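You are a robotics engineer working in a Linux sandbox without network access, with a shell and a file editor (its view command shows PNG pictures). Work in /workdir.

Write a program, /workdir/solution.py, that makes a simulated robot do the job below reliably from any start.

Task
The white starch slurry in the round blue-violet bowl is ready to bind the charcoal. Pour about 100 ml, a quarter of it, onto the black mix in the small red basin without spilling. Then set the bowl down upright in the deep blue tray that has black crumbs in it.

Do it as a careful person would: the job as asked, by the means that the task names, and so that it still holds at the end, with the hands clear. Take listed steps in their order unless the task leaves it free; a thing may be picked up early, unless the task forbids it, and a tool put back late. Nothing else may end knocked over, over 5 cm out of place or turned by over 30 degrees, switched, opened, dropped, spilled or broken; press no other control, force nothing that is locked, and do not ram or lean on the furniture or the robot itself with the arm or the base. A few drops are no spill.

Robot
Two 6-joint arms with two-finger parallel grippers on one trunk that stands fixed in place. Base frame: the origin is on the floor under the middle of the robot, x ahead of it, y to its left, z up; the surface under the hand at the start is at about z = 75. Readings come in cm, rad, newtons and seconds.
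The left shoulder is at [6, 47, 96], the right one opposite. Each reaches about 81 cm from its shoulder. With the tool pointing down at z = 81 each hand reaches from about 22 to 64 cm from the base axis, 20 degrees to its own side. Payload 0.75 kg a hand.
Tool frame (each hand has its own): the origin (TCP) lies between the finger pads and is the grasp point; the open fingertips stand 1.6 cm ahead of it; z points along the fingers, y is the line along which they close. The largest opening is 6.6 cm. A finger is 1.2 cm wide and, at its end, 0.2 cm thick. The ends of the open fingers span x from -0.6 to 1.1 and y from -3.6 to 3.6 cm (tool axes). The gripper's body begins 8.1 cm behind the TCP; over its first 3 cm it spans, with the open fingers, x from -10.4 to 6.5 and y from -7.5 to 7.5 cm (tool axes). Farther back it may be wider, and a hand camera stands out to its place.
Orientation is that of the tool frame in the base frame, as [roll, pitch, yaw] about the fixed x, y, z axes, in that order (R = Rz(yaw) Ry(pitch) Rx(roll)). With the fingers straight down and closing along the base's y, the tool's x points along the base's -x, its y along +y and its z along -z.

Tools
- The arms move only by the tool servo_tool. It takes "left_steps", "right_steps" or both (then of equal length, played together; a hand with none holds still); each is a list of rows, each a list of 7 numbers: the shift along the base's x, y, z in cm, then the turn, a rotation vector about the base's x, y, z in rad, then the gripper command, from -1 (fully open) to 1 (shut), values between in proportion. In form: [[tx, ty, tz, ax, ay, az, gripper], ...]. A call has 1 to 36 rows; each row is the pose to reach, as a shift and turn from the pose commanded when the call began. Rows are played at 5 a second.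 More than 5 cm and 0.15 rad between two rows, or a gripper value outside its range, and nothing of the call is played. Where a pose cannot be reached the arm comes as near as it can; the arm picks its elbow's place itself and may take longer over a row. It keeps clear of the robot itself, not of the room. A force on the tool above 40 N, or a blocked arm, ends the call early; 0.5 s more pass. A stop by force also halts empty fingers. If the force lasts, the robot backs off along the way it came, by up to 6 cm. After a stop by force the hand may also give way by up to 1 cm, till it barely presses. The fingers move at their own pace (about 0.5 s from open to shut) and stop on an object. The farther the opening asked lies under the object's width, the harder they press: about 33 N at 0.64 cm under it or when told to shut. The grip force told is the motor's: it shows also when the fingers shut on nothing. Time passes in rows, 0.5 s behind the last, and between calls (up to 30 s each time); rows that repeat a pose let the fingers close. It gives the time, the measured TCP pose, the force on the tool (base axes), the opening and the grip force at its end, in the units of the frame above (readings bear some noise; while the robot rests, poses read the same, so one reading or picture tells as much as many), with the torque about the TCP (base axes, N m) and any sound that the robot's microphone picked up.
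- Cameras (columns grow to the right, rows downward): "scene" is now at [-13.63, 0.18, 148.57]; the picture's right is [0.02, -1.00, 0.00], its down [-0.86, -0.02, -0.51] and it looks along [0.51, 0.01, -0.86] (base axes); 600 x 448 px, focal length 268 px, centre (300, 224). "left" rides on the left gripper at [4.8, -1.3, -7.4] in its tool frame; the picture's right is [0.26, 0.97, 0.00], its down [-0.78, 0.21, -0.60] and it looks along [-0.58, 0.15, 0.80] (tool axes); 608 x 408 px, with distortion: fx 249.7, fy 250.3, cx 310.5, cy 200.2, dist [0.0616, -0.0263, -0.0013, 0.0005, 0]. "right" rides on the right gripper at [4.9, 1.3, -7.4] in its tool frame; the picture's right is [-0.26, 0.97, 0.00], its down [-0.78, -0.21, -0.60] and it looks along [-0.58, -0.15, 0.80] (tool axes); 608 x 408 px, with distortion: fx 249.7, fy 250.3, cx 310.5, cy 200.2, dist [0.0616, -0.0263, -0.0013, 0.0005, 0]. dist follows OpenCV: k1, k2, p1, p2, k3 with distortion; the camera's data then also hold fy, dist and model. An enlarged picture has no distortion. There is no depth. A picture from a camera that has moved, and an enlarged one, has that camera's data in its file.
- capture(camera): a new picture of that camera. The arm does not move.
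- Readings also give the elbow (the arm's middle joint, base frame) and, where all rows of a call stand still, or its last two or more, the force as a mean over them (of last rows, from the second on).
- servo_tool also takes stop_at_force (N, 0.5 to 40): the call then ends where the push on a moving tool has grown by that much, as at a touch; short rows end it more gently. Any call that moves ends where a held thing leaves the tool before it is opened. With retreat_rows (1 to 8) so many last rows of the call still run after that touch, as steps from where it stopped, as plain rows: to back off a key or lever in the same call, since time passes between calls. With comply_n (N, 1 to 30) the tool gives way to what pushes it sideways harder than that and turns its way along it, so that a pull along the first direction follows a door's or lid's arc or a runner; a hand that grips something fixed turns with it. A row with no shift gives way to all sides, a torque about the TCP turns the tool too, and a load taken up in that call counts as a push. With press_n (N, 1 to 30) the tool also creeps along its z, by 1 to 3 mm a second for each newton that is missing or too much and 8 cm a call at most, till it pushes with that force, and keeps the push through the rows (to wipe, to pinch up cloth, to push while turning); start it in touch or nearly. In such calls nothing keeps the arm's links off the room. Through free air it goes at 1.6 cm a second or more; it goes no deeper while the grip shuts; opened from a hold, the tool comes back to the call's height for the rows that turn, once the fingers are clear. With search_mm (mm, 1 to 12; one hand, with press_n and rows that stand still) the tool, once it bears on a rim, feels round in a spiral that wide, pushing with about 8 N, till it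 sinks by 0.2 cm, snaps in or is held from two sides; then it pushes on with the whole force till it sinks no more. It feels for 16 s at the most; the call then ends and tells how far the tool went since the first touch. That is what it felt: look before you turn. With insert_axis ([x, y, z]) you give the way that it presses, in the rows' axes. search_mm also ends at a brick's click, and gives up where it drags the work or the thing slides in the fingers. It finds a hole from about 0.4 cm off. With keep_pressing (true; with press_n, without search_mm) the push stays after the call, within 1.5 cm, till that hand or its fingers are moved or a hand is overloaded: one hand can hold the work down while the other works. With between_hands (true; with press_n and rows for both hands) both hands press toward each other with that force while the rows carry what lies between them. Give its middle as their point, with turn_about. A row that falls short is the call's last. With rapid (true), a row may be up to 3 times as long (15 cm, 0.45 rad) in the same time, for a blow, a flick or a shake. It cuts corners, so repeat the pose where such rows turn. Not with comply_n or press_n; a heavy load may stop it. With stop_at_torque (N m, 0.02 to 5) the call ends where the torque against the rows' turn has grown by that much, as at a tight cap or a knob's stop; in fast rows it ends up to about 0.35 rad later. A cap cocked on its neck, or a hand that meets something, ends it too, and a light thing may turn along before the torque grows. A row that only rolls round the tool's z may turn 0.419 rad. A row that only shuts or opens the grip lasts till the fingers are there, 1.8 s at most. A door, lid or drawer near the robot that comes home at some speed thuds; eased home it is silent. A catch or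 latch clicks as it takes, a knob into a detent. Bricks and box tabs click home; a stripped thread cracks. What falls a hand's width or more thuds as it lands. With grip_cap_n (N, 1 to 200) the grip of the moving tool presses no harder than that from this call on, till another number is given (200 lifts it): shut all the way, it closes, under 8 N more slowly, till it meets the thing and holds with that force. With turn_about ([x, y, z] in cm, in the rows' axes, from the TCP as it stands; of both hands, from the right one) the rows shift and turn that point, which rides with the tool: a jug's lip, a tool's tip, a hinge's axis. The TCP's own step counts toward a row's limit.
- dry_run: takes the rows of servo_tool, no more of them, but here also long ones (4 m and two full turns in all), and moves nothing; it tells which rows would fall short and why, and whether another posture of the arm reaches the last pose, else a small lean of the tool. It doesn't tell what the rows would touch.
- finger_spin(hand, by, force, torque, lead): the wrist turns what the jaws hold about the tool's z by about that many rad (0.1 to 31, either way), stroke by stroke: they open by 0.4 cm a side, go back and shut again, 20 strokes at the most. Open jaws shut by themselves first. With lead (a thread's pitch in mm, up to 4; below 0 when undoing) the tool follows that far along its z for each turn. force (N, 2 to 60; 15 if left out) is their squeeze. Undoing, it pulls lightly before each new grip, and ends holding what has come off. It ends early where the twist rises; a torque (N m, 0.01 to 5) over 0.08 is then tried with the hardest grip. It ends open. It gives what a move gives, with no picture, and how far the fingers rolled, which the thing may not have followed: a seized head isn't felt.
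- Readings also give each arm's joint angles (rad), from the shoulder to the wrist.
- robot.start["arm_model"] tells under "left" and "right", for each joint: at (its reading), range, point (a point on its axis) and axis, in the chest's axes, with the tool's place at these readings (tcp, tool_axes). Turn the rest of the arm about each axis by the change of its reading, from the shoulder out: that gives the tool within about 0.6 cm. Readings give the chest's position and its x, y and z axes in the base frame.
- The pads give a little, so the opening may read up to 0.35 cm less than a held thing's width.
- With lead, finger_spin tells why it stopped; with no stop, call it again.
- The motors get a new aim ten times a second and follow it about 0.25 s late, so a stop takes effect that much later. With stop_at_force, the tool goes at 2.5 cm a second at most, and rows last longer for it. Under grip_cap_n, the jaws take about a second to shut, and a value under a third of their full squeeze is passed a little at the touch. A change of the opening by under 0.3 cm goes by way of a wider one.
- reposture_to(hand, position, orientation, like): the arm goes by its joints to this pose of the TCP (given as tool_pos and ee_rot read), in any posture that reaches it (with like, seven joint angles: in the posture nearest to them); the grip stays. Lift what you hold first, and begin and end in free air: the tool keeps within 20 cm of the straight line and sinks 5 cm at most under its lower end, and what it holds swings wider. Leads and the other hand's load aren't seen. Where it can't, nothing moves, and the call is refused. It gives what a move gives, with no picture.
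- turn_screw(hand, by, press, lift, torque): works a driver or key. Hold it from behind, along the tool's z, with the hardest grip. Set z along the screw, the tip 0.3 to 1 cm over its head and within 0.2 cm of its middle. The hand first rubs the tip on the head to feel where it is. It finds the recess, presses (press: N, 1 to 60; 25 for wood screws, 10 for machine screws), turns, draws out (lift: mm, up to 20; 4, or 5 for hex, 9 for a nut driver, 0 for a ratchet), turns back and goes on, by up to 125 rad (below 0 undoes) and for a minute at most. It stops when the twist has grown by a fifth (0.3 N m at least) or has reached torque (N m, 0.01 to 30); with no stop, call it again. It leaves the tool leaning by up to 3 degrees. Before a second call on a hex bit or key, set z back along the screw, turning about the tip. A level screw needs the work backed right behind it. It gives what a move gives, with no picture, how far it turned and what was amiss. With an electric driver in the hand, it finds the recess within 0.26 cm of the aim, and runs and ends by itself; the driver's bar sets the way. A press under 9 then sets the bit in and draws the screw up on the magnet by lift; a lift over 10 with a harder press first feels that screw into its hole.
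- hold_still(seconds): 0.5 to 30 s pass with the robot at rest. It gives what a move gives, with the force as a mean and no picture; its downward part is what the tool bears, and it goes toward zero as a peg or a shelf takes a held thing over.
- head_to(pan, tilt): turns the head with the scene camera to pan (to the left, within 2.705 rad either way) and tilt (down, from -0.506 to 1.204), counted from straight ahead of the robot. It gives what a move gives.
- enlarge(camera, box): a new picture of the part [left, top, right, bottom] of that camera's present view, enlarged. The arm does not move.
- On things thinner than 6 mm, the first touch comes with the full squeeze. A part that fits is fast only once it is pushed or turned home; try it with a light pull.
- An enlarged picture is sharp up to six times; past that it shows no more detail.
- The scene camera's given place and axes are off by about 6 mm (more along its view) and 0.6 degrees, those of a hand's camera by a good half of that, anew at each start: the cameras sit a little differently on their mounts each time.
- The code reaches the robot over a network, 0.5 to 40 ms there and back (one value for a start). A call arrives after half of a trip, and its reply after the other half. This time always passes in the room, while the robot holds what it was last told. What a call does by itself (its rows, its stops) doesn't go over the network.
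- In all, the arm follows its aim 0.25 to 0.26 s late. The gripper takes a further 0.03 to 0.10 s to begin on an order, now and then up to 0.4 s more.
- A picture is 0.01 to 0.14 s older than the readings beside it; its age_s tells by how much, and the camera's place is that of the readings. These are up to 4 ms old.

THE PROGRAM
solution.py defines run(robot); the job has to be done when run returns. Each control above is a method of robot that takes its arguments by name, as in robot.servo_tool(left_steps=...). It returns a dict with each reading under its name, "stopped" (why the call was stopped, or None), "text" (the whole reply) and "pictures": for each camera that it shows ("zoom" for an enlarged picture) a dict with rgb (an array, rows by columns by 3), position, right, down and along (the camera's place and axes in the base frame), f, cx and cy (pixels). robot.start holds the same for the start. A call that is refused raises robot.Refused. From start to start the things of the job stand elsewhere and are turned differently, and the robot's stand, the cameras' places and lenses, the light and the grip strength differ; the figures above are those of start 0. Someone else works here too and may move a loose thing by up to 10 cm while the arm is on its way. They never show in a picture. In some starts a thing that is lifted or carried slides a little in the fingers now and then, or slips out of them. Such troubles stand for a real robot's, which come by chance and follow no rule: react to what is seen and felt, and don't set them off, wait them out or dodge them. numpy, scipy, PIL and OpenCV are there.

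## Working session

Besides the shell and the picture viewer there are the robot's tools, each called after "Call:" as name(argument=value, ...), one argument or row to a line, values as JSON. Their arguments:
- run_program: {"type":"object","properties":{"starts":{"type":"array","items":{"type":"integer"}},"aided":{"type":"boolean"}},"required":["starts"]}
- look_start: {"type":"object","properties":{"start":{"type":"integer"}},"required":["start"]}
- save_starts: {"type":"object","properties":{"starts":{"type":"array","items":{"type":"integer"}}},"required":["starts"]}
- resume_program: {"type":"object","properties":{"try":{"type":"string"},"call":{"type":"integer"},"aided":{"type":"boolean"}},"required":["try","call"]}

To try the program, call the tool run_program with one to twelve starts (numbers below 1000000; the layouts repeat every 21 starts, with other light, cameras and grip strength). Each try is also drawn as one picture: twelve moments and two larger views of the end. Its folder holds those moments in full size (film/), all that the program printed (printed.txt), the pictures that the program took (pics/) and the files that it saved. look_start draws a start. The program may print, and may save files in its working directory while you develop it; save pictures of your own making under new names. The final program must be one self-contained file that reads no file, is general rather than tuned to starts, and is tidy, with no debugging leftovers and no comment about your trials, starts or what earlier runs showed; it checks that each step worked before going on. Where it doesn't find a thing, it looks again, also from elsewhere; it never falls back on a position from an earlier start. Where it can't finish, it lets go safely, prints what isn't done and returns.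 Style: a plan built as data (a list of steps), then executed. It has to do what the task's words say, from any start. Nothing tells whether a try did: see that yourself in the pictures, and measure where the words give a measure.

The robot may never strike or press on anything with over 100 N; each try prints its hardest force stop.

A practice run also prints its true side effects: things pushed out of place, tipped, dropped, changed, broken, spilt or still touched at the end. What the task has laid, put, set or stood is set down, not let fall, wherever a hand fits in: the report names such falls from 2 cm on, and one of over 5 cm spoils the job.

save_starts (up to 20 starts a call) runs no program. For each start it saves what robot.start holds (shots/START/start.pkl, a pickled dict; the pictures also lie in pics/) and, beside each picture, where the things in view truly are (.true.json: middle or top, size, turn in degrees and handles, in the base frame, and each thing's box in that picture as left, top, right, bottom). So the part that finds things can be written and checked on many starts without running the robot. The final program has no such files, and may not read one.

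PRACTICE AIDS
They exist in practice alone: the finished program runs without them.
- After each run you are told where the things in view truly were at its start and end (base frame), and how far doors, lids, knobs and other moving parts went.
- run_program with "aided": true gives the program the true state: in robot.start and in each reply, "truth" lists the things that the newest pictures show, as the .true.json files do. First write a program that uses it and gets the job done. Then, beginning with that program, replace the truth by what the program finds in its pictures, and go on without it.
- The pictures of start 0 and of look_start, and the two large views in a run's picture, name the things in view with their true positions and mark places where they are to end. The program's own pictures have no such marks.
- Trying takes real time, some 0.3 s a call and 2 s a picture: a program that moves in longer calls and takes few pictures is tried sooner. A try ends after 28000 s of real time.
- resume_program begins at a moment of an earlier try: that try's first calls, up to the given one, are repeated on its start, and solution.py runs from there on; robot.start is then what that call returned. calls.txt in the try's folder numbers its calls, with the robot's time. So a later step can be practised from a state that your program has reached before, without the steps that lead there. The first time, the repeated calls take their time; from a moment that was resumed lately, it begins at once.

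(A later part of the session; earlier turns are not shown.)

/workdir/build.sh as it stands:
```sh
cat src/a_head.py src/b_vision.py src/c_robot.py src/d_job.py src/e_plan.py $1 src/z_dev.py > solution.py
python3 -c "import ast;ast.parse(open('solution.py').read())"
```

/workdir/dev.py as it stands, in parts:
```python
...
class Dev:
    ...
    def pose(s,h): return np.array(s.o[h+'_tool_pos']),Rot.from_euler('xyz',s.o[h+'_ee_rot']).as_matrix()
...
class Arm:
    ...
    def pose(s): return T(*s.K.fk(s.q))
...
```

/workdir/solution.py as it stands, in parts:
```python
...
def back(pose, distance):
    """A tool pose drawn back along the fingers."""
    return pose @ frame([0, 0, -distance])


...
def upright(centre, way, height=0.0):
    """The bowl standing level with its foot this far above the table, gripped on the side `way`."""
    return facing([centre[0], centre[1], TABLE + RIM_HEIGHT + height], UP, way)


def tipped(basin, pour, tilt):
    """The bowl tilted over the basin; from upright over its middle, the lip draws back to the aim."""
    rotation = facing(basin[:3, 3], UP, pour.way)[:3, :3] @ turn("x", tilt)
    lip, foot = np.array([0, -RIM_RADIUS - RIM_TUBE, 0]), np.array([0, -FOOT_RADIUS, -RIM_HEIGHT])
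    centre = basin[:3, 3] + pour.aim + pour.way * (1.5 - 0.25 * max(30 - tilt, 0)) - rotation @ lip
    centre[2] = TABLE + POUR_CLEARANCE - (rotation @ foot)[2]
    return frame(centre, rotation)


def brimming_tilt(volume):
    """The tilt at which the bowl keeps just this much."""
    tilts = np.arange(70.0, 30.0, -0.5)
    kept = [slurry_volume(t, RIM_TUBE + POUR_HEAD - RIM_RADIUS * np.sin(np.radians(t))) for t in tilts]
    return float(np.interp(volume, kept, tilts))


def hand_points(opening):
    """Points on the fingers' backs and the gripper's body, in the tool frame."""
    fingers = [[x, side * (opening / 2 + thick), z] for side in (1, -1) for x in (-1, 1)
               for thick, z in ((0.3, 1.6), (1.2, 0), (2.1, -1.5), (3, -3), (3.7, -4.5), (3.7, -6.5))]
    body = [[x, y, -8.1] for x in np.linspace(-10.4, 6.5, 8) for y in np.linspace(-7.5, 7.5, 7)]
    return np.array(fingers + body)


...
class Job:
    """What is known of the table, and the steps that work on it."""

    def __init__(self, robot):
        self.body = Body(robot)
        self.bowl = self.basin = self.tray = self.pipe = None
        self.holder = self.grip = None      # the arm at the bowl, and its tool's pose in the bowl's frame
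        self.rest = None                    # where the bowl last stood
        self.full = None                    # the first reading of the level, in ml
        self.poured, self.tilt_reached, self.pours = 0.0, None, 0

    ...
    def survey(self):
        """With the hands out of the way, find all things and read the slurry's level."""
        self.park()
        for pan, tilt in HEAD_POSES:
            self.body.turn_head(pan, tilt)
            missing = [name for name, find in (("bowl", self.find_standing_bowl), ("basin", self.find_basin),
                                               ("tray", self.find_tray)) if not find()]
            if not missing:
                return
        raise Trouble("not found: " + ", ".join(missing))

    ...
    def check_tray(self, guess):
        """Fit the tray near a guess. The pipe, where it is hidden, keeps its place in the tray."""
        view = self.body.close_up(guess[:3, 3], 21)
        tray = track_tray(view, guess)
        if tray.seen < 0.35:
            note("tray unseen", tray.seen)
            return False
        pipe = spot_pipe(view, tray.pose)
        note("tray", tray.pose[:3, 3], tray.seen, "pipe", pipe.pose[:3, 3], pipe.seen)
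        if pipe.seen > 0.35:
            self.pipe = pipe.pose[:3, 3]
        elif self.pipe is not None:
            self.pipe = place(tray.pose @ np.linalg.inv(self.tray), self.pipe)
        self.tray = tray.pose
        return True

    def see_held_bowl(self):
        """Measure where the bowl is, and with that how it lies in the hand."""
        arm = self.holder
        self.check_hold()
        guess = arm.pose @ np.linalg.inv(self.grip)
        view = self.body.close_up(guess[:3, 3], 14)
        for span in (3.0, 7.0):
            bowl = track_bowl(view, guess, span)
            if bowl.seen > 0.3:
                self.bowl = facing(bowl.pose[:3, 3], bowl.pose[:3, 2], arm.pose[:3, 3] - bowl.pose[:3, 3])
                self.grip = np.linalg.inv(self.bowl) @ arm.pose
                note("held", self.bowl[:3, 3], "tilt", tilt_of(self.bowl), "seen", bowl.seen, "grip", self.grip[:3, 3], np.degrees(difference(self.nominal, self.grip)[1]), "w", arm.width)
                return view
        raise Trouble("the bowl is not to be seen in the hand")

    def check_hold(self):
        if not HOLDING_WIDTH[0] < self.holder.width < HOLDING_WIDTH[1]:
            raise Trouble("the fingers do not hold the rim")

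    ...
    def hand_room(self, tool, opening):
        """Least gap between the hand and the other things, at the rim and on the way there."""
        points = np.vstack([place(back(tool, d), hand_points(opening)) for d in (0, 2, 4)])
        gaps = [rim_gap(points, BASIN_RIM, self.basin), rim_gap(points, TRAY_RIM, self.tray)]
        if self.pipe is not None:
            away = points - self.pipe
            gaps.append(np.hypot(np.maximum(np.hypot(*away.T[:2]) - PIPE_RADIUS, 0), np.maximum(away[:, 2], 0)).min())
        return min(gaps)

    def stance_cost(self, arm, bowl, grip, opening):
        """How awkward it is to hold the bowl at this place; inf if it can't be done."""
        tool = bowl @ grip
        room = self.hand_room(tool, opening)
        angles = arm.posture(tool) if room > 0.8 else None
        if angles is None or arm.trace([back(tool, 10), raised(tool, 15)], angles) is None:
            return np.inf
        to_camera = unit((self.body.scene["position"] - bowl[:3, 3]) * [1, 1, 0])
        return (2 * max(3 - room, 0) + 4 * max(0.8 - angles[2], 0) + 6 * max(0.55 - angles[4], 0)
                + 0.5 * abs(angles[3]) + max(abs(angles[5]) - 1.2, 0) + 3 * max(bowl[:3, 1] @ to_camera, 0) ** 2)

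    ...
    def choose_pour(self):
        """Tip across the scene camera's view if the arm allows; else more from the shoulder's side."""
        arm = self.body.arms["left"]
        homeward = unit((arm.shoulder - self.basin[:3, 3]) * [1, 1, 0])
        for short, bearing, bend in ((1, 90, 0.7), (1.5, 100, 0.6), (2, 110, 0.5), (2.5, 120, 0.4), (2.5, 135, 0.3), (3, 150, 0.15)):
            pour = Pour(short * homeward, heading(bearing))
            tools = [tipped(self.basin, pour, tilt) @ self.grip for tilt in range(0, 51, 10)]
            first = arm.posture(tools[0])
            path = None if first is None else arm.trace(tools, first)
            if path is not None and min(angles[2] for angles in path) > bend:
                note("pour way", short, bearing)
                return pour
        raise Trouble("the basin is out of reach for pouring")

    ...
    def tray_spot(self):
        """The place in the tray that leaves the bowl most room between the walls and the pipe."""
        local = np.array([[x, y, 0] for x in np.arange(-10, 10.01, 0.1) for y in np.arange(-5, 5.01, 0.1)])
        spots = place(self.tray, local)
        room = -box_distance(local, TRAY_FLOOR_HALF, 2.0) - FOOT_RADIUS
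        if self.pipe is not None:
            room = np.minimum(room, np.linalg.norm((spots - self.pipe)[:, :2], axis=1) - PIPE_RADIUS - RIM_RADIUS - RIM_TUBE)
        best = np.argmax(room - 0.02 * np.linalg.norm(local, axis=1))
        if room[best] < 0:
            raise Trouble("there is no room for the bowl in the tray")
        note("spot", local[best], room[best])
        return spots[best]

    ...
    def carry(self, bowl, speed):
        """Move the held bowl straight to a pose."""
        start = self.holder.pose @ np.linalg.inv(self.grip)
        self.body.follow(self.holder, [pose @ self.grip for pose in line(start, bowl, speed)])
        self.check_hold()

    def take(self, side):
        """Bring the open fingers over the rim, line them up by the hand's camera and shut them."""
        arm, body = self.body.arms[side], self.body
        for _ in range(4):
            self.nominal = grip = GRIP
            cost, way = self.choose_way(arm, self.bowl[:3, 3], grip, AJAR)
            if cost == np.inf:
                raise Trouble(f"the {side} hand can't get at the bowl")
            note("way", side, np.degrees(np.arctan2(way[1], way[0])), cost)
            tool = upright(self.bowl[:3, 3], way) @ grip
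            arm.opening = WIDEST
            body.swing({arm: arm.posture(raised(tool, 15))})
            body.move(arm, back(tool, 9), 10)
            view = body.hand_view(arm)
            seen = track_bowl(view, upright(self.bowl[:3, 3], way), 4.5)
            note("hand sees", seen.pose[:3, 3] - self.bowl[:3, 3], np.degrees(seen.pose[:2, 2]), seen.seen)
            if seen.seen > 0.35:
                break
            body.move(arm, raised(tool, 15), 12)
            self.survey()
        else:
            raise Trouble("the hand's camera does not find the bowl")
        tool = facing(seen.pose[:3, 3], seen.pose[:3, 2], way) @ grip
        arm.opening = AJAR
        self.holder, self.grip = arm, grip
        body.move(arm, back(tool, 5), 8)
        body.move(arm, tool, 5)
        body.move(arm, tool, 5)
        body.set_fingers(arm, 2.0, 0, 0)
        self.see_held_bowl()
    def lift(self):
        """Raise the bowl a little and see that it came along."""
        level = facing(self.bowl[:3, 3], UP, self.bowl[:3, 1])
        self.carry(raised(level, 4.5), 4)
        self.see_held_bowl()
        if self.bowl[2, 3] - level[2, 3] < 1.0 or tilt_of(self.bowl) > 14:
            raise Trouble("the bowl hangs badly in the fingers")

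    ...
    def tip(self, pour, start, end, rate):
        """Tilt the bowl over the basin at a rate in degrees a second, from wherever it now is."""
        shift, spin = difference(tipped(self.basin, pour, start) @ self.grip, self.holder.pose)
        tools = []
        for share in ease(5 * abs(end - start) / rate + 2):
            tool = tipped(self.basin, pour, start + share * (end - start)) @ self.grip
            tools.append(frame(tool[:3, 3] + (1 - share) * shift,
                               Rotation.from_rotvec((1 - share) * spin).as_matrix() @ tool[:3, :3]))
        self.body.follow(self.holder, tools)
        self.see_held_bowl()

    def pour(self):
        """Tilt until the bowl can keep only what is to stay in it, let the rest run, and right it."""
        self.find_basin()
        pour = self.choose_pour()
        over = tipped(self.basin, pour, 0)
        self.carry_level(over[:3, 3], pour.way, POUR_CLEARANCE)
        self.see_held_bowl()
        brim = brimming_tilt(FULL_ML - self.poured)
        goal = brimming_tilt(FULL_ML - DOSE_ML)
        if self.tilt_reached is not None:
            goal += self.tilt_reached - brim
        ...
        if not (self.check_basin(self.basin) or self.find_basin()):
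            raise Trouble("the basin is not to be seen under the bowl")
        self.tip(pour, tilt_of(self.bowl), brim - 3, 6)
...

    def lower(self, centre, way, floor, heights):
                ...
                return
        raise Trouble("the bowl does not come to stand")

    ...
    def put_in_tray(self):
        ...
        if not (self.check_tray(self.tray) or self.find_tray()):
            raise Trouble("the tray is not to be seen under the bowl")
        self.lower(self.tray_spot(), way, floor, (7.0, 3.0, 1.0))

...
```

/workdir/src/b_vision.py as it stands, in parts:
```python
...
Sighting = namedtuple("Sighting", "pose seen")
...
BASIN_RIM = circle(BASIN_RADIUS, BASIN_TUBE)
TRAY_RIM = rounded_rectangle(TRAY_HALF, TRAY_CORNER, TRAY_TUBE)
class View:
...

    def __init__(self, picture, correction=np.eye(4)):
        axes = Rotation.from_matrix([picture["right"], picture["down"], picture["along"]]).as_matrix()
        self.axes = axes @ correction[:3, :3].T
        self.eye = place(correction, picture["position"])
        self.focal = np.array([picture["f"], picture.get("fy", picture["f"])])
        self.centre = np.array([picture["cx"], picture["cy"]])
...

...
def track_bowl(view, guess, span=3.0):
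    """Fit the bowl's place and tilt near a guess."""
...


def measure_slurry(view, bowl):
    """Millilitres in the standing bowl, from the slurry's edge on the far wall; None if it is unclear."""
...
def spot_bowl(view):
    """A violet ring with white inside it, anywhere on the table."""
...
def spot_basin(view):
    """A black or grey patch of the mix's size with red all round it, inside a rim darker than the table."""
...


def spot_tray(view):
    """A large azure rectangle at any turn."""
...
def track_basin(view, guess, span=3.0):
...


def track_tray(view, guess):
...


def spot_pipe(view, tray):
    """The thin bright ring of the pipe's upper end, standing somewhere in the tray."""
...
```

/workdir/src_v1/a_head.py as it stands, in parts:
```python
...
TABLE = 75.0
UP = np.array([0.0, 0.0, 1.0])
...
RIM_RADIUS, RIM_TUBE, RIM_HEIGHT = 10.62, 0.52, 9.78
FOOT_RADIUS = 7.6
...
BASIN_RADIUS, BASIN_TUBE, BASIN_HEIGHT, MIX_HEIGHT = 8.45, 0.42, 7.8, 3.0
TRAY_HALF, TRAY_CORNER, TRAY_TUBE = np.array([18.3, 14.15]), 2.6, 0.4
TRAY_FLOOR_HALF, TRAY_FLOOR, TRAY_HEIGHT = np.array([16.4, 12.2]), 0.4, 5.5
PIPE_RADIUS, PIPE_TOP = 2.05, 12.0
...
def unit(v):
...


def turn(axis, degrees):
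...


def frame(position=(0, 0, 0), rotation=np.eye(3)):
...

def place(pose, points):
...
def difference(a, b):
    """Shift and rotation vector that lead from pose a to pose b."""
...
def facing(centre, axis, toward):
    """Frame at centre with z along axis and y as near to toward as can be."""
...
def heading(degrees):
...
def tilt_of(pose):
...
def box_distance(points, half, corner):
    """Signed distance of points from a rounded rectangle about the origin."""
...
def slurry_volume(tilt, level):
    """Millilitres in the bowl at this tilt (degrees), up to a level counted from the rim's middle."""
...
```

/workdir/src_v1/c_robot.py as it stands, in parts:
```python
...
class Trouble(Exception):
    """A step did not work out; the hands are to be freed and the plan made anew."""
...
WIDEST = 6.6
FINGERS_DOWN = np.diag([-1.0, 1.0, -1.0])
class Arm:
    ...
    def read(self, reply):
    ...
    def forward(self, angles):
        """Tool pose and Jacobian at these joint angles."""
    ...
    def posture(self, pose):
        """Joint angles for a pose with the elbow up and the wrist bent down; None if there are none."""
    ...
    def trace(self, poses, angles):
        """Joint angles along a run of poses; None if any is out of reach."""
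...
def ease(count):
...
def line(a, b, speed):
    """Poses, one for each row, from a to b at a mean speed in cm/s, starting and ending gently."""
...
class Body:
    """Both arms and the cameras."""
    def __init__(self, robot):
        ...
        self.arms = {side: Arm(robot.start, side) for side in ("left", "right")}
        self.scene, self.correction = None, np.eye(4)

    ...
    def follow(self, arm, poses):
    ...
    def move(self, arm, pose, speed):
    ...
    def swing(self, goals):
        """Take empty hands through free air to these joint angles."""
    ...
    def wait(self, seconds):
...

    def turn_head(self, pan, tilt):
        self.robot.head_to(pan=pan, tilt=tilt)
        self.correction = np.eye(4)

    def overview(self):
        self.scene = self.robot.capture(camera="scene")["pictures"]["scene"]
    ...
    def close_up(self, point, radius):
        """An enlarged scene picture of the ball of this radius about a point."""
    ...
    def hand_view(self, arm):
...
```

View /workdir/m.png

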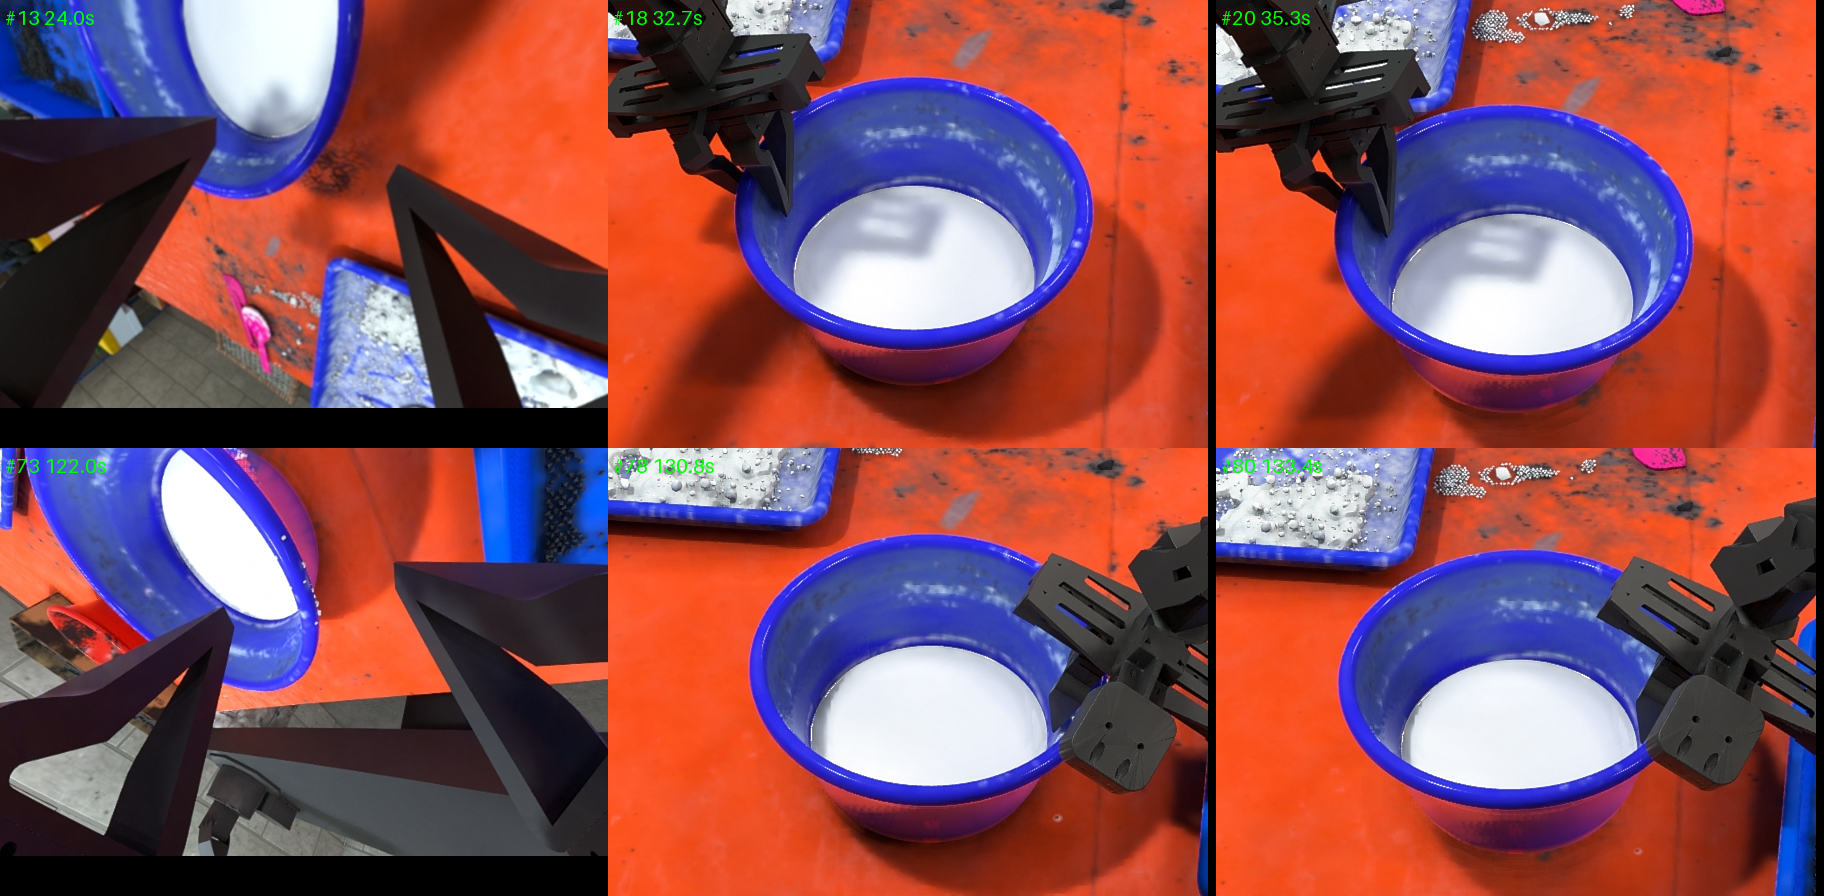

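```bash
cd /workdir && python3 - <<'E'
s=open('src/b_vision.py').read()
s=s.replace('''    def __init__(self, picture, correction=np.eye(4)):
        axes = Rotation.from_matrix([picture["right"], picture["down"], picture["along"]]).as_matrix()
        self.axes = axes @ correction[:3, :3].T
        self.eye = place(correction, picture["position"])
''','''    def __init__(self, picture, mount=np.eye(4)):
        axes = Rotation.from_matrix([picture["right"], picture["down"], picture["along"]]).as_matrix()
        self.camera = frame(picture["position"], axes.T) @ mount
        self.eye, self.axes = self.camera[:3, 3], self.camera[:3, :3].T
''')
open('src/b_vision.py','w').write(s)
s=open('src/c_robot.py').read()
s=s.replace("self.scene, self.correction = None, np.eye(4)","self.scene = None           # the newest scene picture\n        self.mount = np.eye(4)      # how the scene camera sits off its given place")
s=s.replace('''    def turn_head(self, pan, tilt):
        self.robot.head_to(pan=pan, tilt=tilt)
        self.correction = np.eye(4)

''','')
s=s.replace("self.correction","self.mount")
open('src/c_robot.py','w').write(s)
E
cat > src/d_job.py <<'E'
# ---------------------------------------------------------------- the job

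FULL_ML, DOSE_ML, SHORT_ML = 400.0, 100.0, 12.0
GRIP_LEAN = 25.0                                  # the fingers lie along the wall and the flared lip
RIM_GRIP = frame([0, 9.4, -2.5], turn("x", -GRIP_LEAN) @ FINGERS_DOWN)
GRIPS = {"left": RIM_GRIP, "right": RIM_GRIP @ frame(rotation=turn("z", 180))}
AJAR, RELEASE = 4.6, 3.2                          # finger openings on the way to the rim and off it
HOLDING_WIDTH = (0.25, 1.6)
CARRY_HEIGHT = 10.5                               # of the bowl's foot above the table: it clears the basin
POUR_HEAD, POUR_SECONDS = 0.14, 8.0               # the slurry stands this high over the lip when it stops running
HEAD_POSES = [(0.0, 0.9), (0.3, 0.8), (-0.3, 0.8), (0.0, 1.15)]

Pour = namedtuple("Pour", "aim way")


def back(pose, distance):
    """A tool pose drawn back along the fingers."""
    return pose @ frame([0, 0, -distance])


def raised(pose, height):
    return frame(height * UP) @ pose


def apart(a, b):
    """Level distance between points."""
    return np.linalg.norm((np.asarray(a) - b)[..., :2], axis=-1)


def upright(centre, way, height=0.0):
    """The bowl standing level with its foot this far above the table, gripped on the side `way`."""
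    return facing([centre[0], centre[1], TABLE + RIM_HEIGHT + height], UP, way)


def tipped(basin, pour, tilt):
    """The bowl tilted over the basin; from upright over its middle, the lip draws back to the aim."""
    rotation = facing(basin[:3, 3], UP, pour.way)[:3, :3] @ turn("x", tilt)
    lip, foot = np.array([0, -RIM_RADIUS - RIM_TUBE, 0]), np.array([0, -FOOT_RADIUS, -RIM_HEIGHT])
    centre = basin[:3, 3] + pour.aim + pour.way * (1.5 - 0.25 * max(30 - tilt, 0)) - rotation @ lip
    centre[2] = TABLE + CARRY_HEIGHT - (rotation @ foot)[2]
    return frame(centre, rotation)


def brimming_tilt(volume):
    """The tilt at which the bowl keeps just this much."""
    tilts = np.arange(70.0, 30.0, -0.5)
    kept = [slurry_volume(t, RIM_TUBE + POUR_HEAD - RIM_RADIUS * np.sin(np.radians(t))) for t in tilts]
    return float(np.interp(volume, kept, tilts))


def hand_points(opening):
    """Points on the fingers' backs and the gripper's body, in the tool frame."""
    fingers = [[x, side * (opening / 2 + thick), z] for side in (1, -1) for x in (-1, 1)
               for thick, z in ((0.3, 1.6), (1.2, 0), (2.1, -1.5), (3, -3), (3.7, -4.5), (3.7, -6.5))]
    body = [[x, y, -8.1] for x in np.linspace(-10.4, 6.5, 8) for y in np.linspace(-7.5, 7.5, 7)]
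    return np.array(fingers + body)


def rim_gap(points, outline, pose):
    rim = place(pose, outline.points)
    return np.linalg.norm(points[:, None] - rim[None], axis=-1).min() - outline.tube


class Job:
    """What is known of the table, and the steps that work on it."""

    def __init__(self, robot):
        self.body = Body(robot)
        self.bowl = self.basin = self.tray = self.pipe = None
        self.rest = None                    # where the bowl last stood
        self.arm = None                     # the arm that is at the bowl
        self.grip = None                    # its tool's pose in the bowl's frame, while it holds the bowl
        self.pour = None                    # how the bowl is tipped over the basin
        self.full = None                    # the first reading of the level, in ml
        self.poured, self.steepest, self.pours = 0.0, 0.0, 0

    # ---- looking

    def survey(self):
        """With the hands out of the way, find all things and read the slurry's level."""
        self.park()
        for pan, tilt in HEAD_POSES:
            self.body.robot.head_to(pan=pan, tilt=tilt)
            missing = [name for name, find in (("bowl", self.find_bowl), ("basin", self.find_basin),
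                                               ("tray", self.find_tray)) if not find()]
            if not missing:
                return
        raise Trouble("not found: " + ", ".join(missing))

    def find_bowl(self):
        """Find the bowl standing upright. At the first sight, its rim also trues up the scene camera."""
        guess = spot_bowl(self.body.overview())
        if guess.seen < 0.3:
            return False
        view = self.body.close_up(guess.pose[:3, 3] - UP, 11.5)
        bowl, seen = track_bowl(view, guess.pose)
        level = measure_slurry(view, bowl) if seen > 0.7 and tilt_of(bowl) < 12 else None
        if level is None:
            return False
        if self.full is None:
            self.full, true = level, upright(bowl[:3, 3], bowl[:3, 1])
            note("mount", np.degrees(bowl[:2, 2]), true[2, 3] - bowl[2, 3])
            self.body.mount, bowl = np.linalg.inv(view.camera) @ true @ np.linalg.inv(bowl) @ view.camera, true
        self.bowl, self.rest, self.poured = bowl, bowl[:3, 3], self.full - level
        note("level", level, self.poured, bowl[:3, 3], tilt_of(bowl))
        return True

    def find_basin(self):
        guess = spot_basin(self.body.overview())
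        return guess.seen > 0.45 and self.check_basin(guess.pose)

    def check_basin(self, guess):
        basin, seen = track_basin(self.body.close_up(guess[:3, 3], 12), guess)
        note("basin", basin[:3, 3], seen)
        if seen > 0.4:
            self.basin = basin
        return seen > 0.4

    def find_tray(self):
        guess = spot_tray(self.body.overview())
        return guess.seen > 0.35 and self.check_tray(guess.pose)

    def check_tray(self, guess):
        """Fit the tray near a guess. The pipe, where it is hidden, keeps its place in the tray."""
        view = self.body.close_up(guess[:3, 3], 21)
        tray, seen = track_tray(view, guess)
        if seen < 0.35:
            note("tray unseen", seen)
            return False
        if self.tray is not None and tray[:3, 0] @ self.tray[:3, 0] < 0:
            tray = tray @ frame(rotation=turn("z", 180))
        pipe = spot_pipe(view, tray)
        note("tray", tray[:3, 3], seen, "pipe", pipe.pose[:3, 3], pipe.seen)
        if pipe.seen > 0.35:
            self.pipe = pipe.pose[:3, 3]
        elif self.pipe is not None:
            self.pipe = place(tray @ np.linalg.inv(self.tray), self.pipe)
        self.tray = tray
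        return True

    def check_bowl_stayed(self):
        bowl, seen = track_bowl(self.body.close_up(self.rest, 14), self.bowl)
        note("stayed", bowl[:3, 3] - self.rest, seen)
        if seen < 0.3 or apart(bowl[:3, 3], self.rest) > 0.7:
            raise Trouble("the bowl is no longer where it stood")

    def holding(self):
        return self.grip is not None and HOLDING_WIDTH[0] < self.arm.width < HOLDING_WIDTH[1]

    def held_bowl(self):
        """Where the bowl is by the arm's readings."""
        if not self.holding():
            raise Trouble("the fingers do not hold the rim")
        return self.arm.pose @ np.linalg.inv(self.grip)

    def see_held_bowl(self):
        """Measure where the bowl is, and with that how it lies in the hand."""
        guess, tool = self.held_bowl(), self.arm.pose
        view = self.body.close_up(guess[:3, 3], 14)
        for span in (3.0, 7.0):
            bowl, seen = track_bowl(view, guess, span)
            if seen > 0.3:
                self.bowl = facing(bowl[:3, 3], bowl[:3, 2], tool[:3, 3] - bowl[:3, 3])
                self.grip = np.linalg.inv(self.bowl) @ tool
                note("held", self.bowl[:3, 3], "tilt", tilt_of(self.bowl), "seen", seen, "grip", self.grip[1:3, 3], np.degrees(difference(GRIPS[self.arm.side], self.grip)[1]), "w", self.arm.width)
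                return
        raise Trouble("the bowl is not to be seen in the hand")

    def check_grip(self):
        """See that the bowl sits in the fingers as it should."""
        self.see_held_bowl()
        shift, spin = difference(GRIPS[self.arm.side], self.grip)
        if np.linalg.norm(shift) > 2.5 or np.degrees(np.linalg.norm(spin[:2])) > 18:
            raise Trouble("the bowl hangs badly in the fingers")

    def in_tray(self):
        middle = place(np.linalg.inv(self.tray), self.bowl[:3, 3])
        return box_distance(middle, TRAY_FLOOR_HALF, 2.0) < 1.5 - FOOT_RADIUS and tilt_of(self.bowl) < 4

    # ---- choosing

    def hand_room(self, tool, opening):
        """Least gap between the hand and the other things, at the rim and on the way there."""
        points = np.vstack([place(back(tool, d), hand_points(opening)) for d in (0, 2, 4)])
        gaps = [rim_gap(points, BASIN_RIM, self.basin), rim_gap(points, TRAY_RIM, self.tray)]
        if self.pipe is not None:
            gaps.append(np.hypot(np.maximum(apart(points, self.pipe) - PIPE_RADIUS, 0),
                                 np.maximum(points[:, 2] - self.pipe[2], 0)).min())
        return min(gaps)

    def stance_cost(self, arm, bowl, opening):
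        """How awkward it is to hold the bowl at this place; inf if it can't be done."""
        tool = bowl @ GRIPS[arm.side]
        room = self.hand_room(tool, opening)
        angles = arm.posture(tool) if room > 0.8 else None
        if angles is None or arm.trace([back(tool, 10), raised(tool, 15)], angles) is None:
            return np.inf
        to_camera = unit((self.body.scene["position"] - bowl[:3, 3]) * [1, 1, 0])
        return (2 * max(3 - room, 0) + 4 * max(0.8 - angles[2], 0) + 6 * max(0.55 - angles[4], 0)
                + 0.5 * abs(angles[3]) + max(abs(angles[5]) - 1.2, 0) + 3 * max(bowl[:3, 1] @ to_camera, 0) ** 2)

    def ways(self, arm, centre, opening, floor=0.0):
        """The sides that the bowl can be held by at this place, the best first."""
        ways = [heading(a) for a in range(0, 360, 10)]
        costs = np.array([self.stance_cost(arm, upright(centre, way, floor), opening) for way in ways])
        note("ways", [(10 * int(k), round(float(costs[k]), 2)) for k in np.argsort(costs)[:3]])
        return [ways[k] for k in np.argsort(costs) if costs[k] < np.inf]

    def choose_pour(self):
        """Tip across the scene camera's view if the arm allows; else more from the shoulder's side."""
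        homeward = unit((self.arm.shoulder - self.basin[:3, 3]) * [1, 1, 0])
        for short, bearing, bend in ((1, 90, 0.7), (1.5, 100, 0.6), (2, 110, 0.5), (2.5, 120, 0.4),
                                     (2.5, 135, 0.3), (3, 150, 0.15), (1, 75, 0.15)):
            pour = Pour(short * homeward, heading(bearing))
            tools = [tipped(self.basin, pour, tilt) @ self.grip for tilt in range(0, 51, 10)]
            first = self.arm.posture(tools[0])
            path = None if first is None else self.arm.trace(tools, first)
            if path is not None and min(angles[2] for angles in path) > bend:
                note("pour way", short, bearing)
                return pour
        raise Trouble("the basin is out of reach for pouring")

    def table_spot(self):
        """The place nearest to where the bowl stood that both hands reach, clear of basin and tray."""
        self.find_basin()
        self.find_tray()
        steps = np.arange(-50, 50.1, 1.0)
        spots = self.rest + np.array([[x, y, 0] for x in steps for y in steps])
        room = np.minimum(apart(spots, self.basin[:3, 3]) - BASIN_RADIUS,
                          box_distance(place(np.linalg.inv(self.tray), spots), TRAY_HALF, TRAY_CORNER)) - RIM_RADIUS
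        off_middle = np.maximum(box_distance(spots - [43.5, 4, 0], np.array([10, 9]), 0), 0)
        return spots[np.argmin(apart(spots, self.rest) + 10 * np.maximum(3.5 - room, 0) + 3 * off_middle)], 0.0

    def tray_spot(self):
        """The place in the tray that leaves the bowl most room between the walls and the pipe."""
        if not (self.find_tray() or self.check_tray(self.tray)):
            raise Trouble("the tray is not to be seen")
        local = np.array([[x, y, 0] for x in np.arange(-10, 10.01, 0.1) for y in np.arange(-5, 5.01, 0.1)])
        spots = place(self.tray, local)
        room = -box_distance(local, TRAY_FLOOR_HALF, 2.0) - FOOT_RADIUS
        if self.pipe is not None:
            room = np.minimum(room, apart(spots, self.pipe) - PIPE_RADIUS - RIM_RADIUS - RIM_TUBE)
        best = np.argmax(room - 0.06 * apart(spots, self.arm.shoulder) * (room > 0.5) * 0 - 0.02 * np.linalg.norm(local, axis=1))
        if room[best] < 0:
            raise Trouble("there is no room for the bowl in the tray")
        note("spot", spots[best], local[best], room[best])
        return spots[best], self.tray[2, 3] - TRAY_HEIGHT + TRAY_FLOOR - TABLE

    # ---- taking and carrying

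    def park(self):
        goals = {arm: arm.posture(frame([16, 62 * arm.sign, 106], FINGERS_DOWN)) for arm in self.body.arms.values()}
        goals = {arm: goal for arm, goal in goals.items() if np.abs(goal - arm.angles).max() > 0.15}
        if goals:
            self.body.swing(goals)

    def take(self, side):
        """Bring the open fingers over the rim, line them up by the hand's camera and shut them."""
        arm, body, grip = self.body.arms[side], self.body, GRIPS[side]
        ways = self.ways(arm, self.rest, AJAR)
        if not ways:
            raise Trouble(f"the {side} hand can't get at the bowl")
        bowl = facing(self.rest, UP, ways[0])
        self.arm, arm.opening = arm, WIDEST
        body.swing({arm: arm.posture(raised(bowl @ grip, 15))})
        body.move(arm, back(bowl @ grip, 9), 10)
        self.check_bowl_stayed()
        near, seen = track_bowl(body.hand_view(arm), bowl, 4.5)
        note("hand sees", near[:3, 3] - bowl[:3, 3], np.degrees(near[:2, 2]), seen)
        if seen < 0.25 or tilt_of(near) > 12:
            raise Trouble("the hand's camera does not find the bowl")
        tool = facing(near[:3, 3], near[:3, 2], ways[0]) @ grip
        arm.opening = AJAR
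        body.move(arm, back(tool, 5.5), 8)
        self.check_bowl_stayed()
        body.move(arm, tool, 5)
        body.move(arm, tool, 5)
        body.set_fingers(arm, 2.0, 0, 0)
        self.grip = grip
        self.check_grip()

    def lift(self):
        """Raise the bowl a little and see that it came along."""
        level = facing(self.bowl[:3, 3], UP, self.bowl[:3, 1])
        self.carry(raised(level, 4.5), 4)
        self.check_grip()
        if self.bowl[2, 3] - level[2, 3] < 1.0:
            raise Trouble("the bowl did not come up")

    def carry(self, bowl, speed):
        """Move the held bowl straight to a pose."""
        self.body.follow(self.arm, [pose @ self.grip for pose in line(self.held_bowl(), bowl, speed)])

    def carry_over(self, centre, ways):
        """Rise above the things on the way, then go level to a place, by the first of the sides that the arm can."""
        here, height = self.held_bowl(), CARRY_HEIGHT
        passing = np.linspace(here[:3, 3], centre, 30)
        if self.pipe is not None and apart(passing, self.pipe).min() < RIM_RADIUS + PIPE_RADIUS + 4:
            height = PIPE_TOP + 2
        if here[2, 3] < TABLE + RIM_HEIGHT + height - 1.5:
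            self.carry(upright(here[:3, 3], here[:3, 1], height), 7)
            self.see_held_bowl()
        for way in ways:
            tools = [pose @ self.grip for pose in line(self.held_bowl(), upright(centre, way, height), 9)]
            if self.arm.trace(tools, self.arm.angles) is not None:
                self.body.follow(self.arm, tools)
                self.see_held_bowl()
                return
        raise Trouble(f"the {self.arm.side} arm can't carry the bowl there")

    def set_down(self, spot):
        """Take the bowl over the place that `spot` finds and let it down by stages, setting it right at each."""
        for _ in range(4):
            centre, floor = spot()
            if apart(self.held_bowl()[:3, 3], centre) < 2.5:
                break
            self.carry_over(centre, self.ways(self.arm, centre, RELEASE, floor))
        else:
            raise Trouble("the bowl does not get over its place")
        way = self.bowl[:3, 1]
        for height in (7.0, 3.0, 1.2):
            for _ in range(3 * (self.bowl[2, 3] > TABLE + RIM_HEIGHT + floor + height)):
                self.carry(upright(centre, way, floor + height), 5)
                self.see_held_bowl()
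                if apart(self.bowl[:3, 3], centre) < 0.25 + 0.1 * height:
                    break
        for _ in range(3):
            self.carry(upright(centre, way, floor - 1.2), 2.5)
            self.see_held_bowl()
            if self.bowl[2, 3] < TABLE + RIM_HEIGHT + floor + 0.5 and tilt_of(self.bowl) < 3:
                return
        raise Trouble("the bowl does not come to stand")

    def put_on_table(self):
        self.set_down(self.table_spot)

    def put_in_tray(self):
        self.set_down(self.tray_spot)

    def let_go(self):
        """Open the fingers and draw them up off the rim."""
        arm, self.arm, self.grip = self.arm, None, None
        self.body.set_fingers(arm, max(arm.opening, 1.6), max(arm.opening, RELEASE))
        if arm.pose[2, 3] < TABLE + 16:
            self.body.move(arm, back(arm.pose, 8), 6)
        if arm.pose[2, 3] < TABLE + 22:
            self.body.move(arm, raised(arm.pose, TABLE + 23 - arm.pose[2, 3]), 12)

    def sink_by_feel(self):
        """Without the cameras: bring the bowl level over where it last stood and lower it till it stands."""
        here = self.held_bowl()
        self.carry(facing(here[:3, 3], UP, here[:3, 1]), 5)
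        for height, speed in ((here[2, 3] - TABLE - RIM_HEIGHT, 8), (2.0, 5), (-1.0, 2.5)):
            self.carry(upright(self.rest, here[:3, 1], height), speed)

    # ---- pouring

    def tip(self, tilt, rate):
        """Tilt the bowl over the basin at a rate in degrees a second, from wherever it now is."""
        start = tilt_of(self.held_bowl())
        shift, spin = difference(tipped(self.basin, self.pour, start) @ self.grip, self.arm.pose)
        tools = []
        for share in ease(max(5 * abs(tilt - start) / rate, 5 * np.linalg.norm(shift) / 5) + 2):
            tool = tipped(self.basin, self.pour, start + share * (tilt - start)) @ self.grip
            tools.append(frame(tool[:3, 3] + (1 - share) * shift,
                               Rotation.from_rotvec((1 - share) * spin).as_matrix() @ tool[:3, :3]))
        self.body.follow(self.arm, tools)
        self.see_held_bowl()

    def bring_to_basin(self):
        if not self.find_basin():
            raise Trouble("the basin is not to be seen")
        pour = self.choose_pour()
        self.carry_over(tipped(self.basin, pour, 0)[:3, 3], [pour.way])
        self.check_grip()
        self.pour = pour

    def aim_lip(self):
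        """Tilt to just short of running over, with the lip seen to be over the mix."""
        self.tip(28, 12)
        ready = brimming_tilt(FULL_ML - self.poured) - 4
        for _ in range(5):
            before = self.basin
            if not (self.find_basin() or self.check_basin(before)):
                raise Trouble("the basin is not to be seen under the bowl")
            if apart(self.basin[:3, 3], before[:3, 3]) > 2:
                self.pour = self.choose_pour()
                self.tip(28, 6)
            elif (tilt_of(self.bowl) < ready - 3
                  or apart(self.bowl[:3, 3], tipped(self.basin, self.pour, tilt_of(self.bowl))[:3, 3]) > 1):
                self.tip(ready, 6)
            else:
                return self.check_grip()
        raise Trouble("the lip does not get over the mix")

    def dose(self):
        """Tilt until the bowl can keep only what is to stay in it, and let the rest run."""
        goal = brimming_tilt(FULL_ML - DOSE_ML)
        if self.poured > SHORT_ML:
            goal += min(self.steepest - brimming_tilt(FULL_ML - self.poured), 1.5)
        note("goal", goal)
        self.pours += 1
        self.tip(goal - 1, 2)
        waited = 0.0
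        for _ in range(12):
            tilt = tilt_of(self.bowl)
            self.steepest = max(self.steepest, tilt)
            if waited >= POUR_SECONDS or tilt > goal + 1:
                break
            if tilt < goal - 0.2:
                self.tip(goal, 1)
            else:
                self.body.wait(POUR_SECONDS / 4)
                waited += POUR_SECONDS / 4
                self.see_held_bowl()

    def right_bowl(self):
        """Tilt back till the flow stops, let the last drops fall, and bring the bowl level."""
        if self.pour is not None:
            if tilt_of(self.held_bowl()) > 34:
                self.tip(32, 10)
                self.body.wait(1.5)
            self.tip(0, 12)
        self.pour = None


E
cat > src/e_plan.py <<'E'
# ---------------------------------------------------------------- the plan

Step = namedtuple("Step", "what action arguments", defaults=[()])

LOOK = [Step("look over the table", Job.survey)]
LET_GO = [Step("let go", Job.let_go)] + LOOK
PUT_BACK = [Step("right the bowl", Job.right_bowl),
            Step("put the bowl back on the table", Job.put_on_table)] + LET_GO
POUR = [Step("grip the rim with the left hand", Job.take, ("left",)),
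        Step("lift the bowl", Job.lift),
        Step("carry it to the basin", Job.bring_to_basin),
        Step("aim the lip at the mix", Job.aim_lip),
        Step("pour", Job.dose)] + PUT_BACK
STOW = [Step("grip the rim with the right hand", Job.take, ("right",)),
        Step("lift the bowl", Job.lift),
        Step("set the bowl in the tray", Job.put_in_tray)] + LET_GO
PUT_BACK_BY_FEEL = [Step("lower the bowl by feel", Job.sink_by_feel)] + LET_GO

MOST_POURS, MOST_TROUBLES = 4, 8


def next_steps(job):
    """What is still to do, by the last look over the table."""
    if job.poured < DOSE_ML - SHORT_ML and job.pours < MOST_POURS and not job.in_tray():
        return POUR
    return [] if job.in_tray() else STOW


def way_out(job, failed):
    """The steps that free the hands after a plan has failed."""
    if job.holding() and failed is not PUT_BACK_BY_FEEL:
        return PUT_BACK_BY_FEEL if failed is PUT_BACK else PUT_BACK
    return LOOK if job.arm is None else LET_GO


def report(job):
    if job.poured < DOSE_ML - 2 * SHORT_ML or job.poured > DOSE_ML + 2 * SHORT_ML:
        print(f"Not done: about {job.poured:.0f} ml have left the bowl, not {DOSE_ML:.0f} ml.")
    elif job.bowl is not None and job.tray is not None and job.in_tray():
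        print(f"Done: about {job.poured:.0f} ml poured, and the bowl stands in the tray.")
    if job.bowl is None or job.tray is None or not job.in_tray():
        print("Not done: the bowl does not stand in the tray.")


def run(robot):
    job, plan, troubles = Job(robot), LOOK, 0
    while plan:
        for step in plan:
            note("==", step.what)
            try:
                step.action(job, *step.arguments)
            except (Trouble, robot.Refused) as trouble:
                print(f"Could not {step.what}: {trouble}.")
                note("TROUBLE", str(trouble))
                troubles += 1
                plan = way_out(job, plan) if troubles < MOST_TROUBLES or job.arm is not None else []
                break
        else:
            plan = next_steps(job) if troubles < MOST_TROUBLES else []
    report(job)


E
sed -i 's/best = np.argmax(room - 0.06 \* apart(spots, self.arm.shoulder) \* (room > 0.5) \* 0 - 0.02/best = np.argmax(room - 0.02/' src/d_job.py
sh build.sh
cat > sim.py <<'E'
"""Kinematic dry run of the planner with true places in lieu of vision."""
import pickle,json,glob,sys,re
src=''.join(open(f'src/{f}.py').read() for f in ('a_head','b_vision','c_robot','d_job','e_plan'))
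exec(src)
LOG=[]
def note(*a): LOG.append(a)
def layout(n):
    T={t['name']:t for t in json.load(open(glob.glob(f'shots/{n}/**/*scene*.true.json',recursive=True)[0]))['things']}
    t=T['blue tray']; tray=frame([*t['top'][:2],TABLE+TRAY_HEIGHT],turn('z',t['yaw']))
    return frame([*T['purple mixing bowl']['centre'][:2],TABLE+RIM_HEIGHT]),frame([*T['red basin']['centre'][:2],TABLE+BASIN_HEIGHT]),tray
class Refused(Exception): pass
def simulate(n,seed=None):
    rng=np.random.default_rng(seed)
    start=pickle.load(open(f'shots/{n}/start.pkl','rb'))
    W=dict(zip(('bowl','basin','tray'),layout(n))); W.update(grip=None,ml=400,t=0,stats=[])
    if seed is not None:
        for _ in range(100):
            k=rng.choice(['bowl','basin','tray']); V=dict(W); V[k]=frame(rng.uniform(4,10)*heading(rng.uniform(0,360)))@W[k]
            if apart(V['bowl'][:3,3],V['basin'][:3,3])>21.5 and box_distance(place(np.linalg.inv(V['tray']),V['bowl'][:3,3]),TRAY_HALF,2.6)>12: W.update(V); W['moved']=(str(k),V[k][:2,3].round(0)); break
    class R: pass
    r=R(); r.start=start; r.Refused=Refused; r.head_to=lambda **k:None
    def play(s,paths):
        for arm,path in paths.items():
            path=np.array([arm.angles]+list(path)); poses=[arm.forward(q)[0] for q in path]
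            st=max(np.linalg.norm(difference(a,b)[0]) for a,b in zip(poses,poses[1:])); sp=max(np.linalg.norm(difference(a,b)[1]) for a,b in zip(poses,poses[1:]))
            step=[l[1] for l in LOG if l[0]=='=='][-1]
            W['stats'].append((step,arm.side,path[:,2].min(),path[:,4].min(),np.abs(path[:,5]).max(),np.abs(np.diff(path,axis=0)).max(),st,sp,min(place(p,hand_points(6.6))[:,2].min() for p in poses)))
            arm.angles=path[-1]; arm.pose=poses[-1]
            if W['grip'] is not None and arm.width<2:
                b=arm.pose@np.linalg.inv(W['grip']); floor=TABLE+RIM_HEIGHT+(0.4 if b[1,3]<-15 else 0)
                b[2,3]=max(b[2,3],floor); W['bowl']=b
                if tilt_of(b)>44: W['ml']=300
        W['t']+=len(path)/5+.9
    def set_fingers(s,arm,*o):
        arm.opening=o[-1]; arm.width=max(o[-1],.6)
        W['grip']=np.linalg.inv(W['bowl'])@arm.pose if o[-1]==0 else None
    Body.play=play; Body.set_fingers=set_fingers; Body.wait=lambda s,t:None
    Body.close_up=lambda s,*a:None; Body.hand_view=lambda s,a:None
    def fb(s):
        s.body.scene=start['pictures']['scene']; s.bowl=W['bowl']; s.rest=s.bowl[:3,3]; s.poured=400-W['ml']; return True
    def fba(s,*a): s.basin=W['basin']; return True
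    def ft(s,*a): s.tray=W['tray']; s.pipe=place(s.tray,[-6.3,.45,6.5]); return True
    Job.find_bowl=fb; Job.find_basin=Job.check_basin=fba; Job.find_tray=Job.check_tray=ft
    def tb(view,guess,span=3):
        e=Rotation.from_rotvec(np.radians(rng.normal(0,1.5,3))).as_matrix() if span==4.5 else np.eye(3)
        return Sighting(frame(W['bowl'][:3,3],e@W['bowl'][:3,:3]),1)
    globals()['track_bowl']=tb
    LOG.clear(); run(r)
    S=W['stats']
    print(n,W.get('moved',''),'t',round(W['t']),'elbow %.2f wrist %.2f roll %.2f dq %.3f step %.1f spin %.3f'%(min(s[2] for s in S),min(s[3] for s in S),*[max(s[k] for s in S) for k in (4,5,6,7)]),'swingz %.1f'%min(s[8] for s in S if s[0].startswith('look')),[l[1][0] if l[0]=='ways' else l[1:] for l in LOG if l[0] in('ways','pour way')])
if __name__=='__main__':
    for n in range(21): simulate(n,None if len(sys.argv)<2 else int(sys.argv[1])*100+n)
E
python3 sim.py 2>&1 | grep -v '^Done'
```

```text
Could not let go: the way is out of the left arm's reach.
0  t 141 elbow 0.50 wrist 1.17 roll 1.06 dq 0.098 step 3.5 spin 0.084 swingz 85.3 [(10, 0.15), (1, 90), (10, 0.15), (300, 0.22), (310, 0.2)]
1  t 138 elbow 0.54 wrist 0.97 roll 0.98 dq 0.108 step 3.5 spin 0.054 swingz 95.0 [(50, 0.21), (1, 90), (50, 0.21), (270, 0.29), (290, 0.25)]
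2  t 139 elbow 0.68 wrist 0.81 roll 0.98 dq 0.080 step 3.4 spin 0.054 swingz 94.9 [(50, 0.22), (1, 90), (50, 0.22), (290, 0.23), (250, 0.29)]
3  t 141 elbow 0.54 wrist 0.84 roll 1.39 dq 0.092 step 3.7 spin 0.085 swingz 95.1 [(110, 0.6), (1.5, 100), (110, 0.6), (280, 0.23), (10, 0.22)]
4  t 139 elbow 0.40 wrist 1.06 roll 1.04 dq 0.113 step 3.6 spin 0.054 swingz 95.1 [(70, 0.23), (1, 90), (70, 0.23), (290, 0.22), (290, 0.23)]
5  t 138 elbow 0.41 wrist 0.57 roll 1.01 dq 0.120 step 3.6 spin 0.064 swingz 94.9 [(100, 0.28), (1, 90), (100, 0.28), (290, 0.22), (320, 0.16)]
6  t 140 elbow 0.48 wrist 0.94 roll 0.98 dq 0.092 step 3.6 spin 0.054 swingz 95.0 [(90, 0.23), (1, 90), (90, 0.23), (290, 0.23), (300, 0.2)]
7  t 142 elbow 0.47 wrist 1.20 roll 1.21 dq 0.087 step 3.5 spin 0.062 swingz 94.9 [(40, 0.21), (1, 90), (40, 0.21), (300, 0.23), (330, 0.09)]
Could not let go: the way is out of the right arm's reach.
8  t 141 elbow 0.65 wrist 0.55 roll 1.54 dq 0.149 step 3.2 spin 0.085 swingz 85.6 [(100, 0.27), (1, 90), (90, 0.24), (230, 1.75), (320, 0.44)]
Could not let go: the way is out of the left arm's reach.
9  t 138 elbow 0.42 wrist 0.85 roll 1.05 dq 0.090 step 3.4 spin 0.057 swingz 85.2 [(40, 0.2), (1, 90), (40, 0.2), (280, 0.22), (260, 0.28)]
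10  t 139 elbow 0.73 wrist 1.07 roll 1.04 dq 0.075 step 3.4 spin 0.054 swingz 95.0 [(70, 0.24), (1, 90), (70, 0.24), (290, 0.23), (280, 0.24)]
11  t 139 elbow 0.31 wrist 0.99 roll 1.04 dq 0.160 step 3.8 spin 0.054 swingz 94.9 [(90, 0.2), (1, 90), (90, 0.2), (280, 0.23), (270, 0.25)]
12  t 141 elbow 0.45 wrist 1.16 roll 0.98 dq 0.102 step 3.5 spin 0.055 swingz 95.0 [(40, 0.21), (1, 90), (40, 0.21), (310, 0.23), (290, 0.2)]
Could not let go: the way is out of the left arm's reach.
Could not let go: the way is out of the right arm's reach.
13  t 138 elbow 0.30 wrist 1.25 roll 1.31 dq 0.101 step 3.6 spin 0.054 swingz 85.3 [(60, 0.23), (1, 90), (60, 0.23), (320, 0.21), (330, 0.16)]
Could not let go: the way is out of the left arm's reach.
14  t 136 elbow 0.44 wrist 0.93 roll 0.98 dq 0.124 step 3.6 spin 0.054 swingz 85.8 [(60, 0.22), (1, 90), (60, 0.22), (280, 0.21), (260, 0.27)]
15  t 137 elbow 0.80 wrist 0.64 roll 0.98 dq 0.092 step 3.5 spin 0.054 swingz 95.0 [(110, 0.52), (1, 90), (110, 0.52), (280, 0.23), (300, 0.21)]
16  t 139 elbow 0.33 wrist 0.71 roll 1.01 dq 0.177 step 3.7 spin 0.054 swingz 95.0 [(60, 0.22), (1, 90), (60, 0.22), (260, 0.52), (270, 0.31)]
Could not let go: the way is out of the right arm's reach.
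17  t 140 elbow 0.73 wrist 0.59 roll 1.31 dq 0.125 step 3.1 spin 0.082 swingz 86.2 [(120, 0.91), (1, 90), (120, 0.91), (260, 0.31), (320, 0.3)]
Could not let go: the way is out of the left arm's reach.
18  t 139 elbow 0.40 wrist 1.17 roll 1.06 dq 0.093 step 3.5 spin 0.075 swingz 85.3 [(30, 0.2), (1, 90), (30, 0.2), (320, 0.22), (310, 0.17)]
Could not set the bowl in the tray: the way is out of the right arm's reach.
Could not let go: the way is out of the right arm's reach.
19  t 179 elbow 0.38 wrist 1.04 roll 1.04 dq 0.121 step 3.6 spin 0.057 swingz 85.8 [(40, 0.22), (1, 90), (40, 0.22), (320, 0.22), (300, 0.22), (320, 0.22), (300, 0.22)]
20  t 139 elbow 0.57 wrist 1.08 roll 1.04 dq 0.086 step 3.5 spin 0.055 swingz 95.0 [(70, 0.23), (1, 90), (70, 0.23), (290, 0.23), (300, 0.2)]
```

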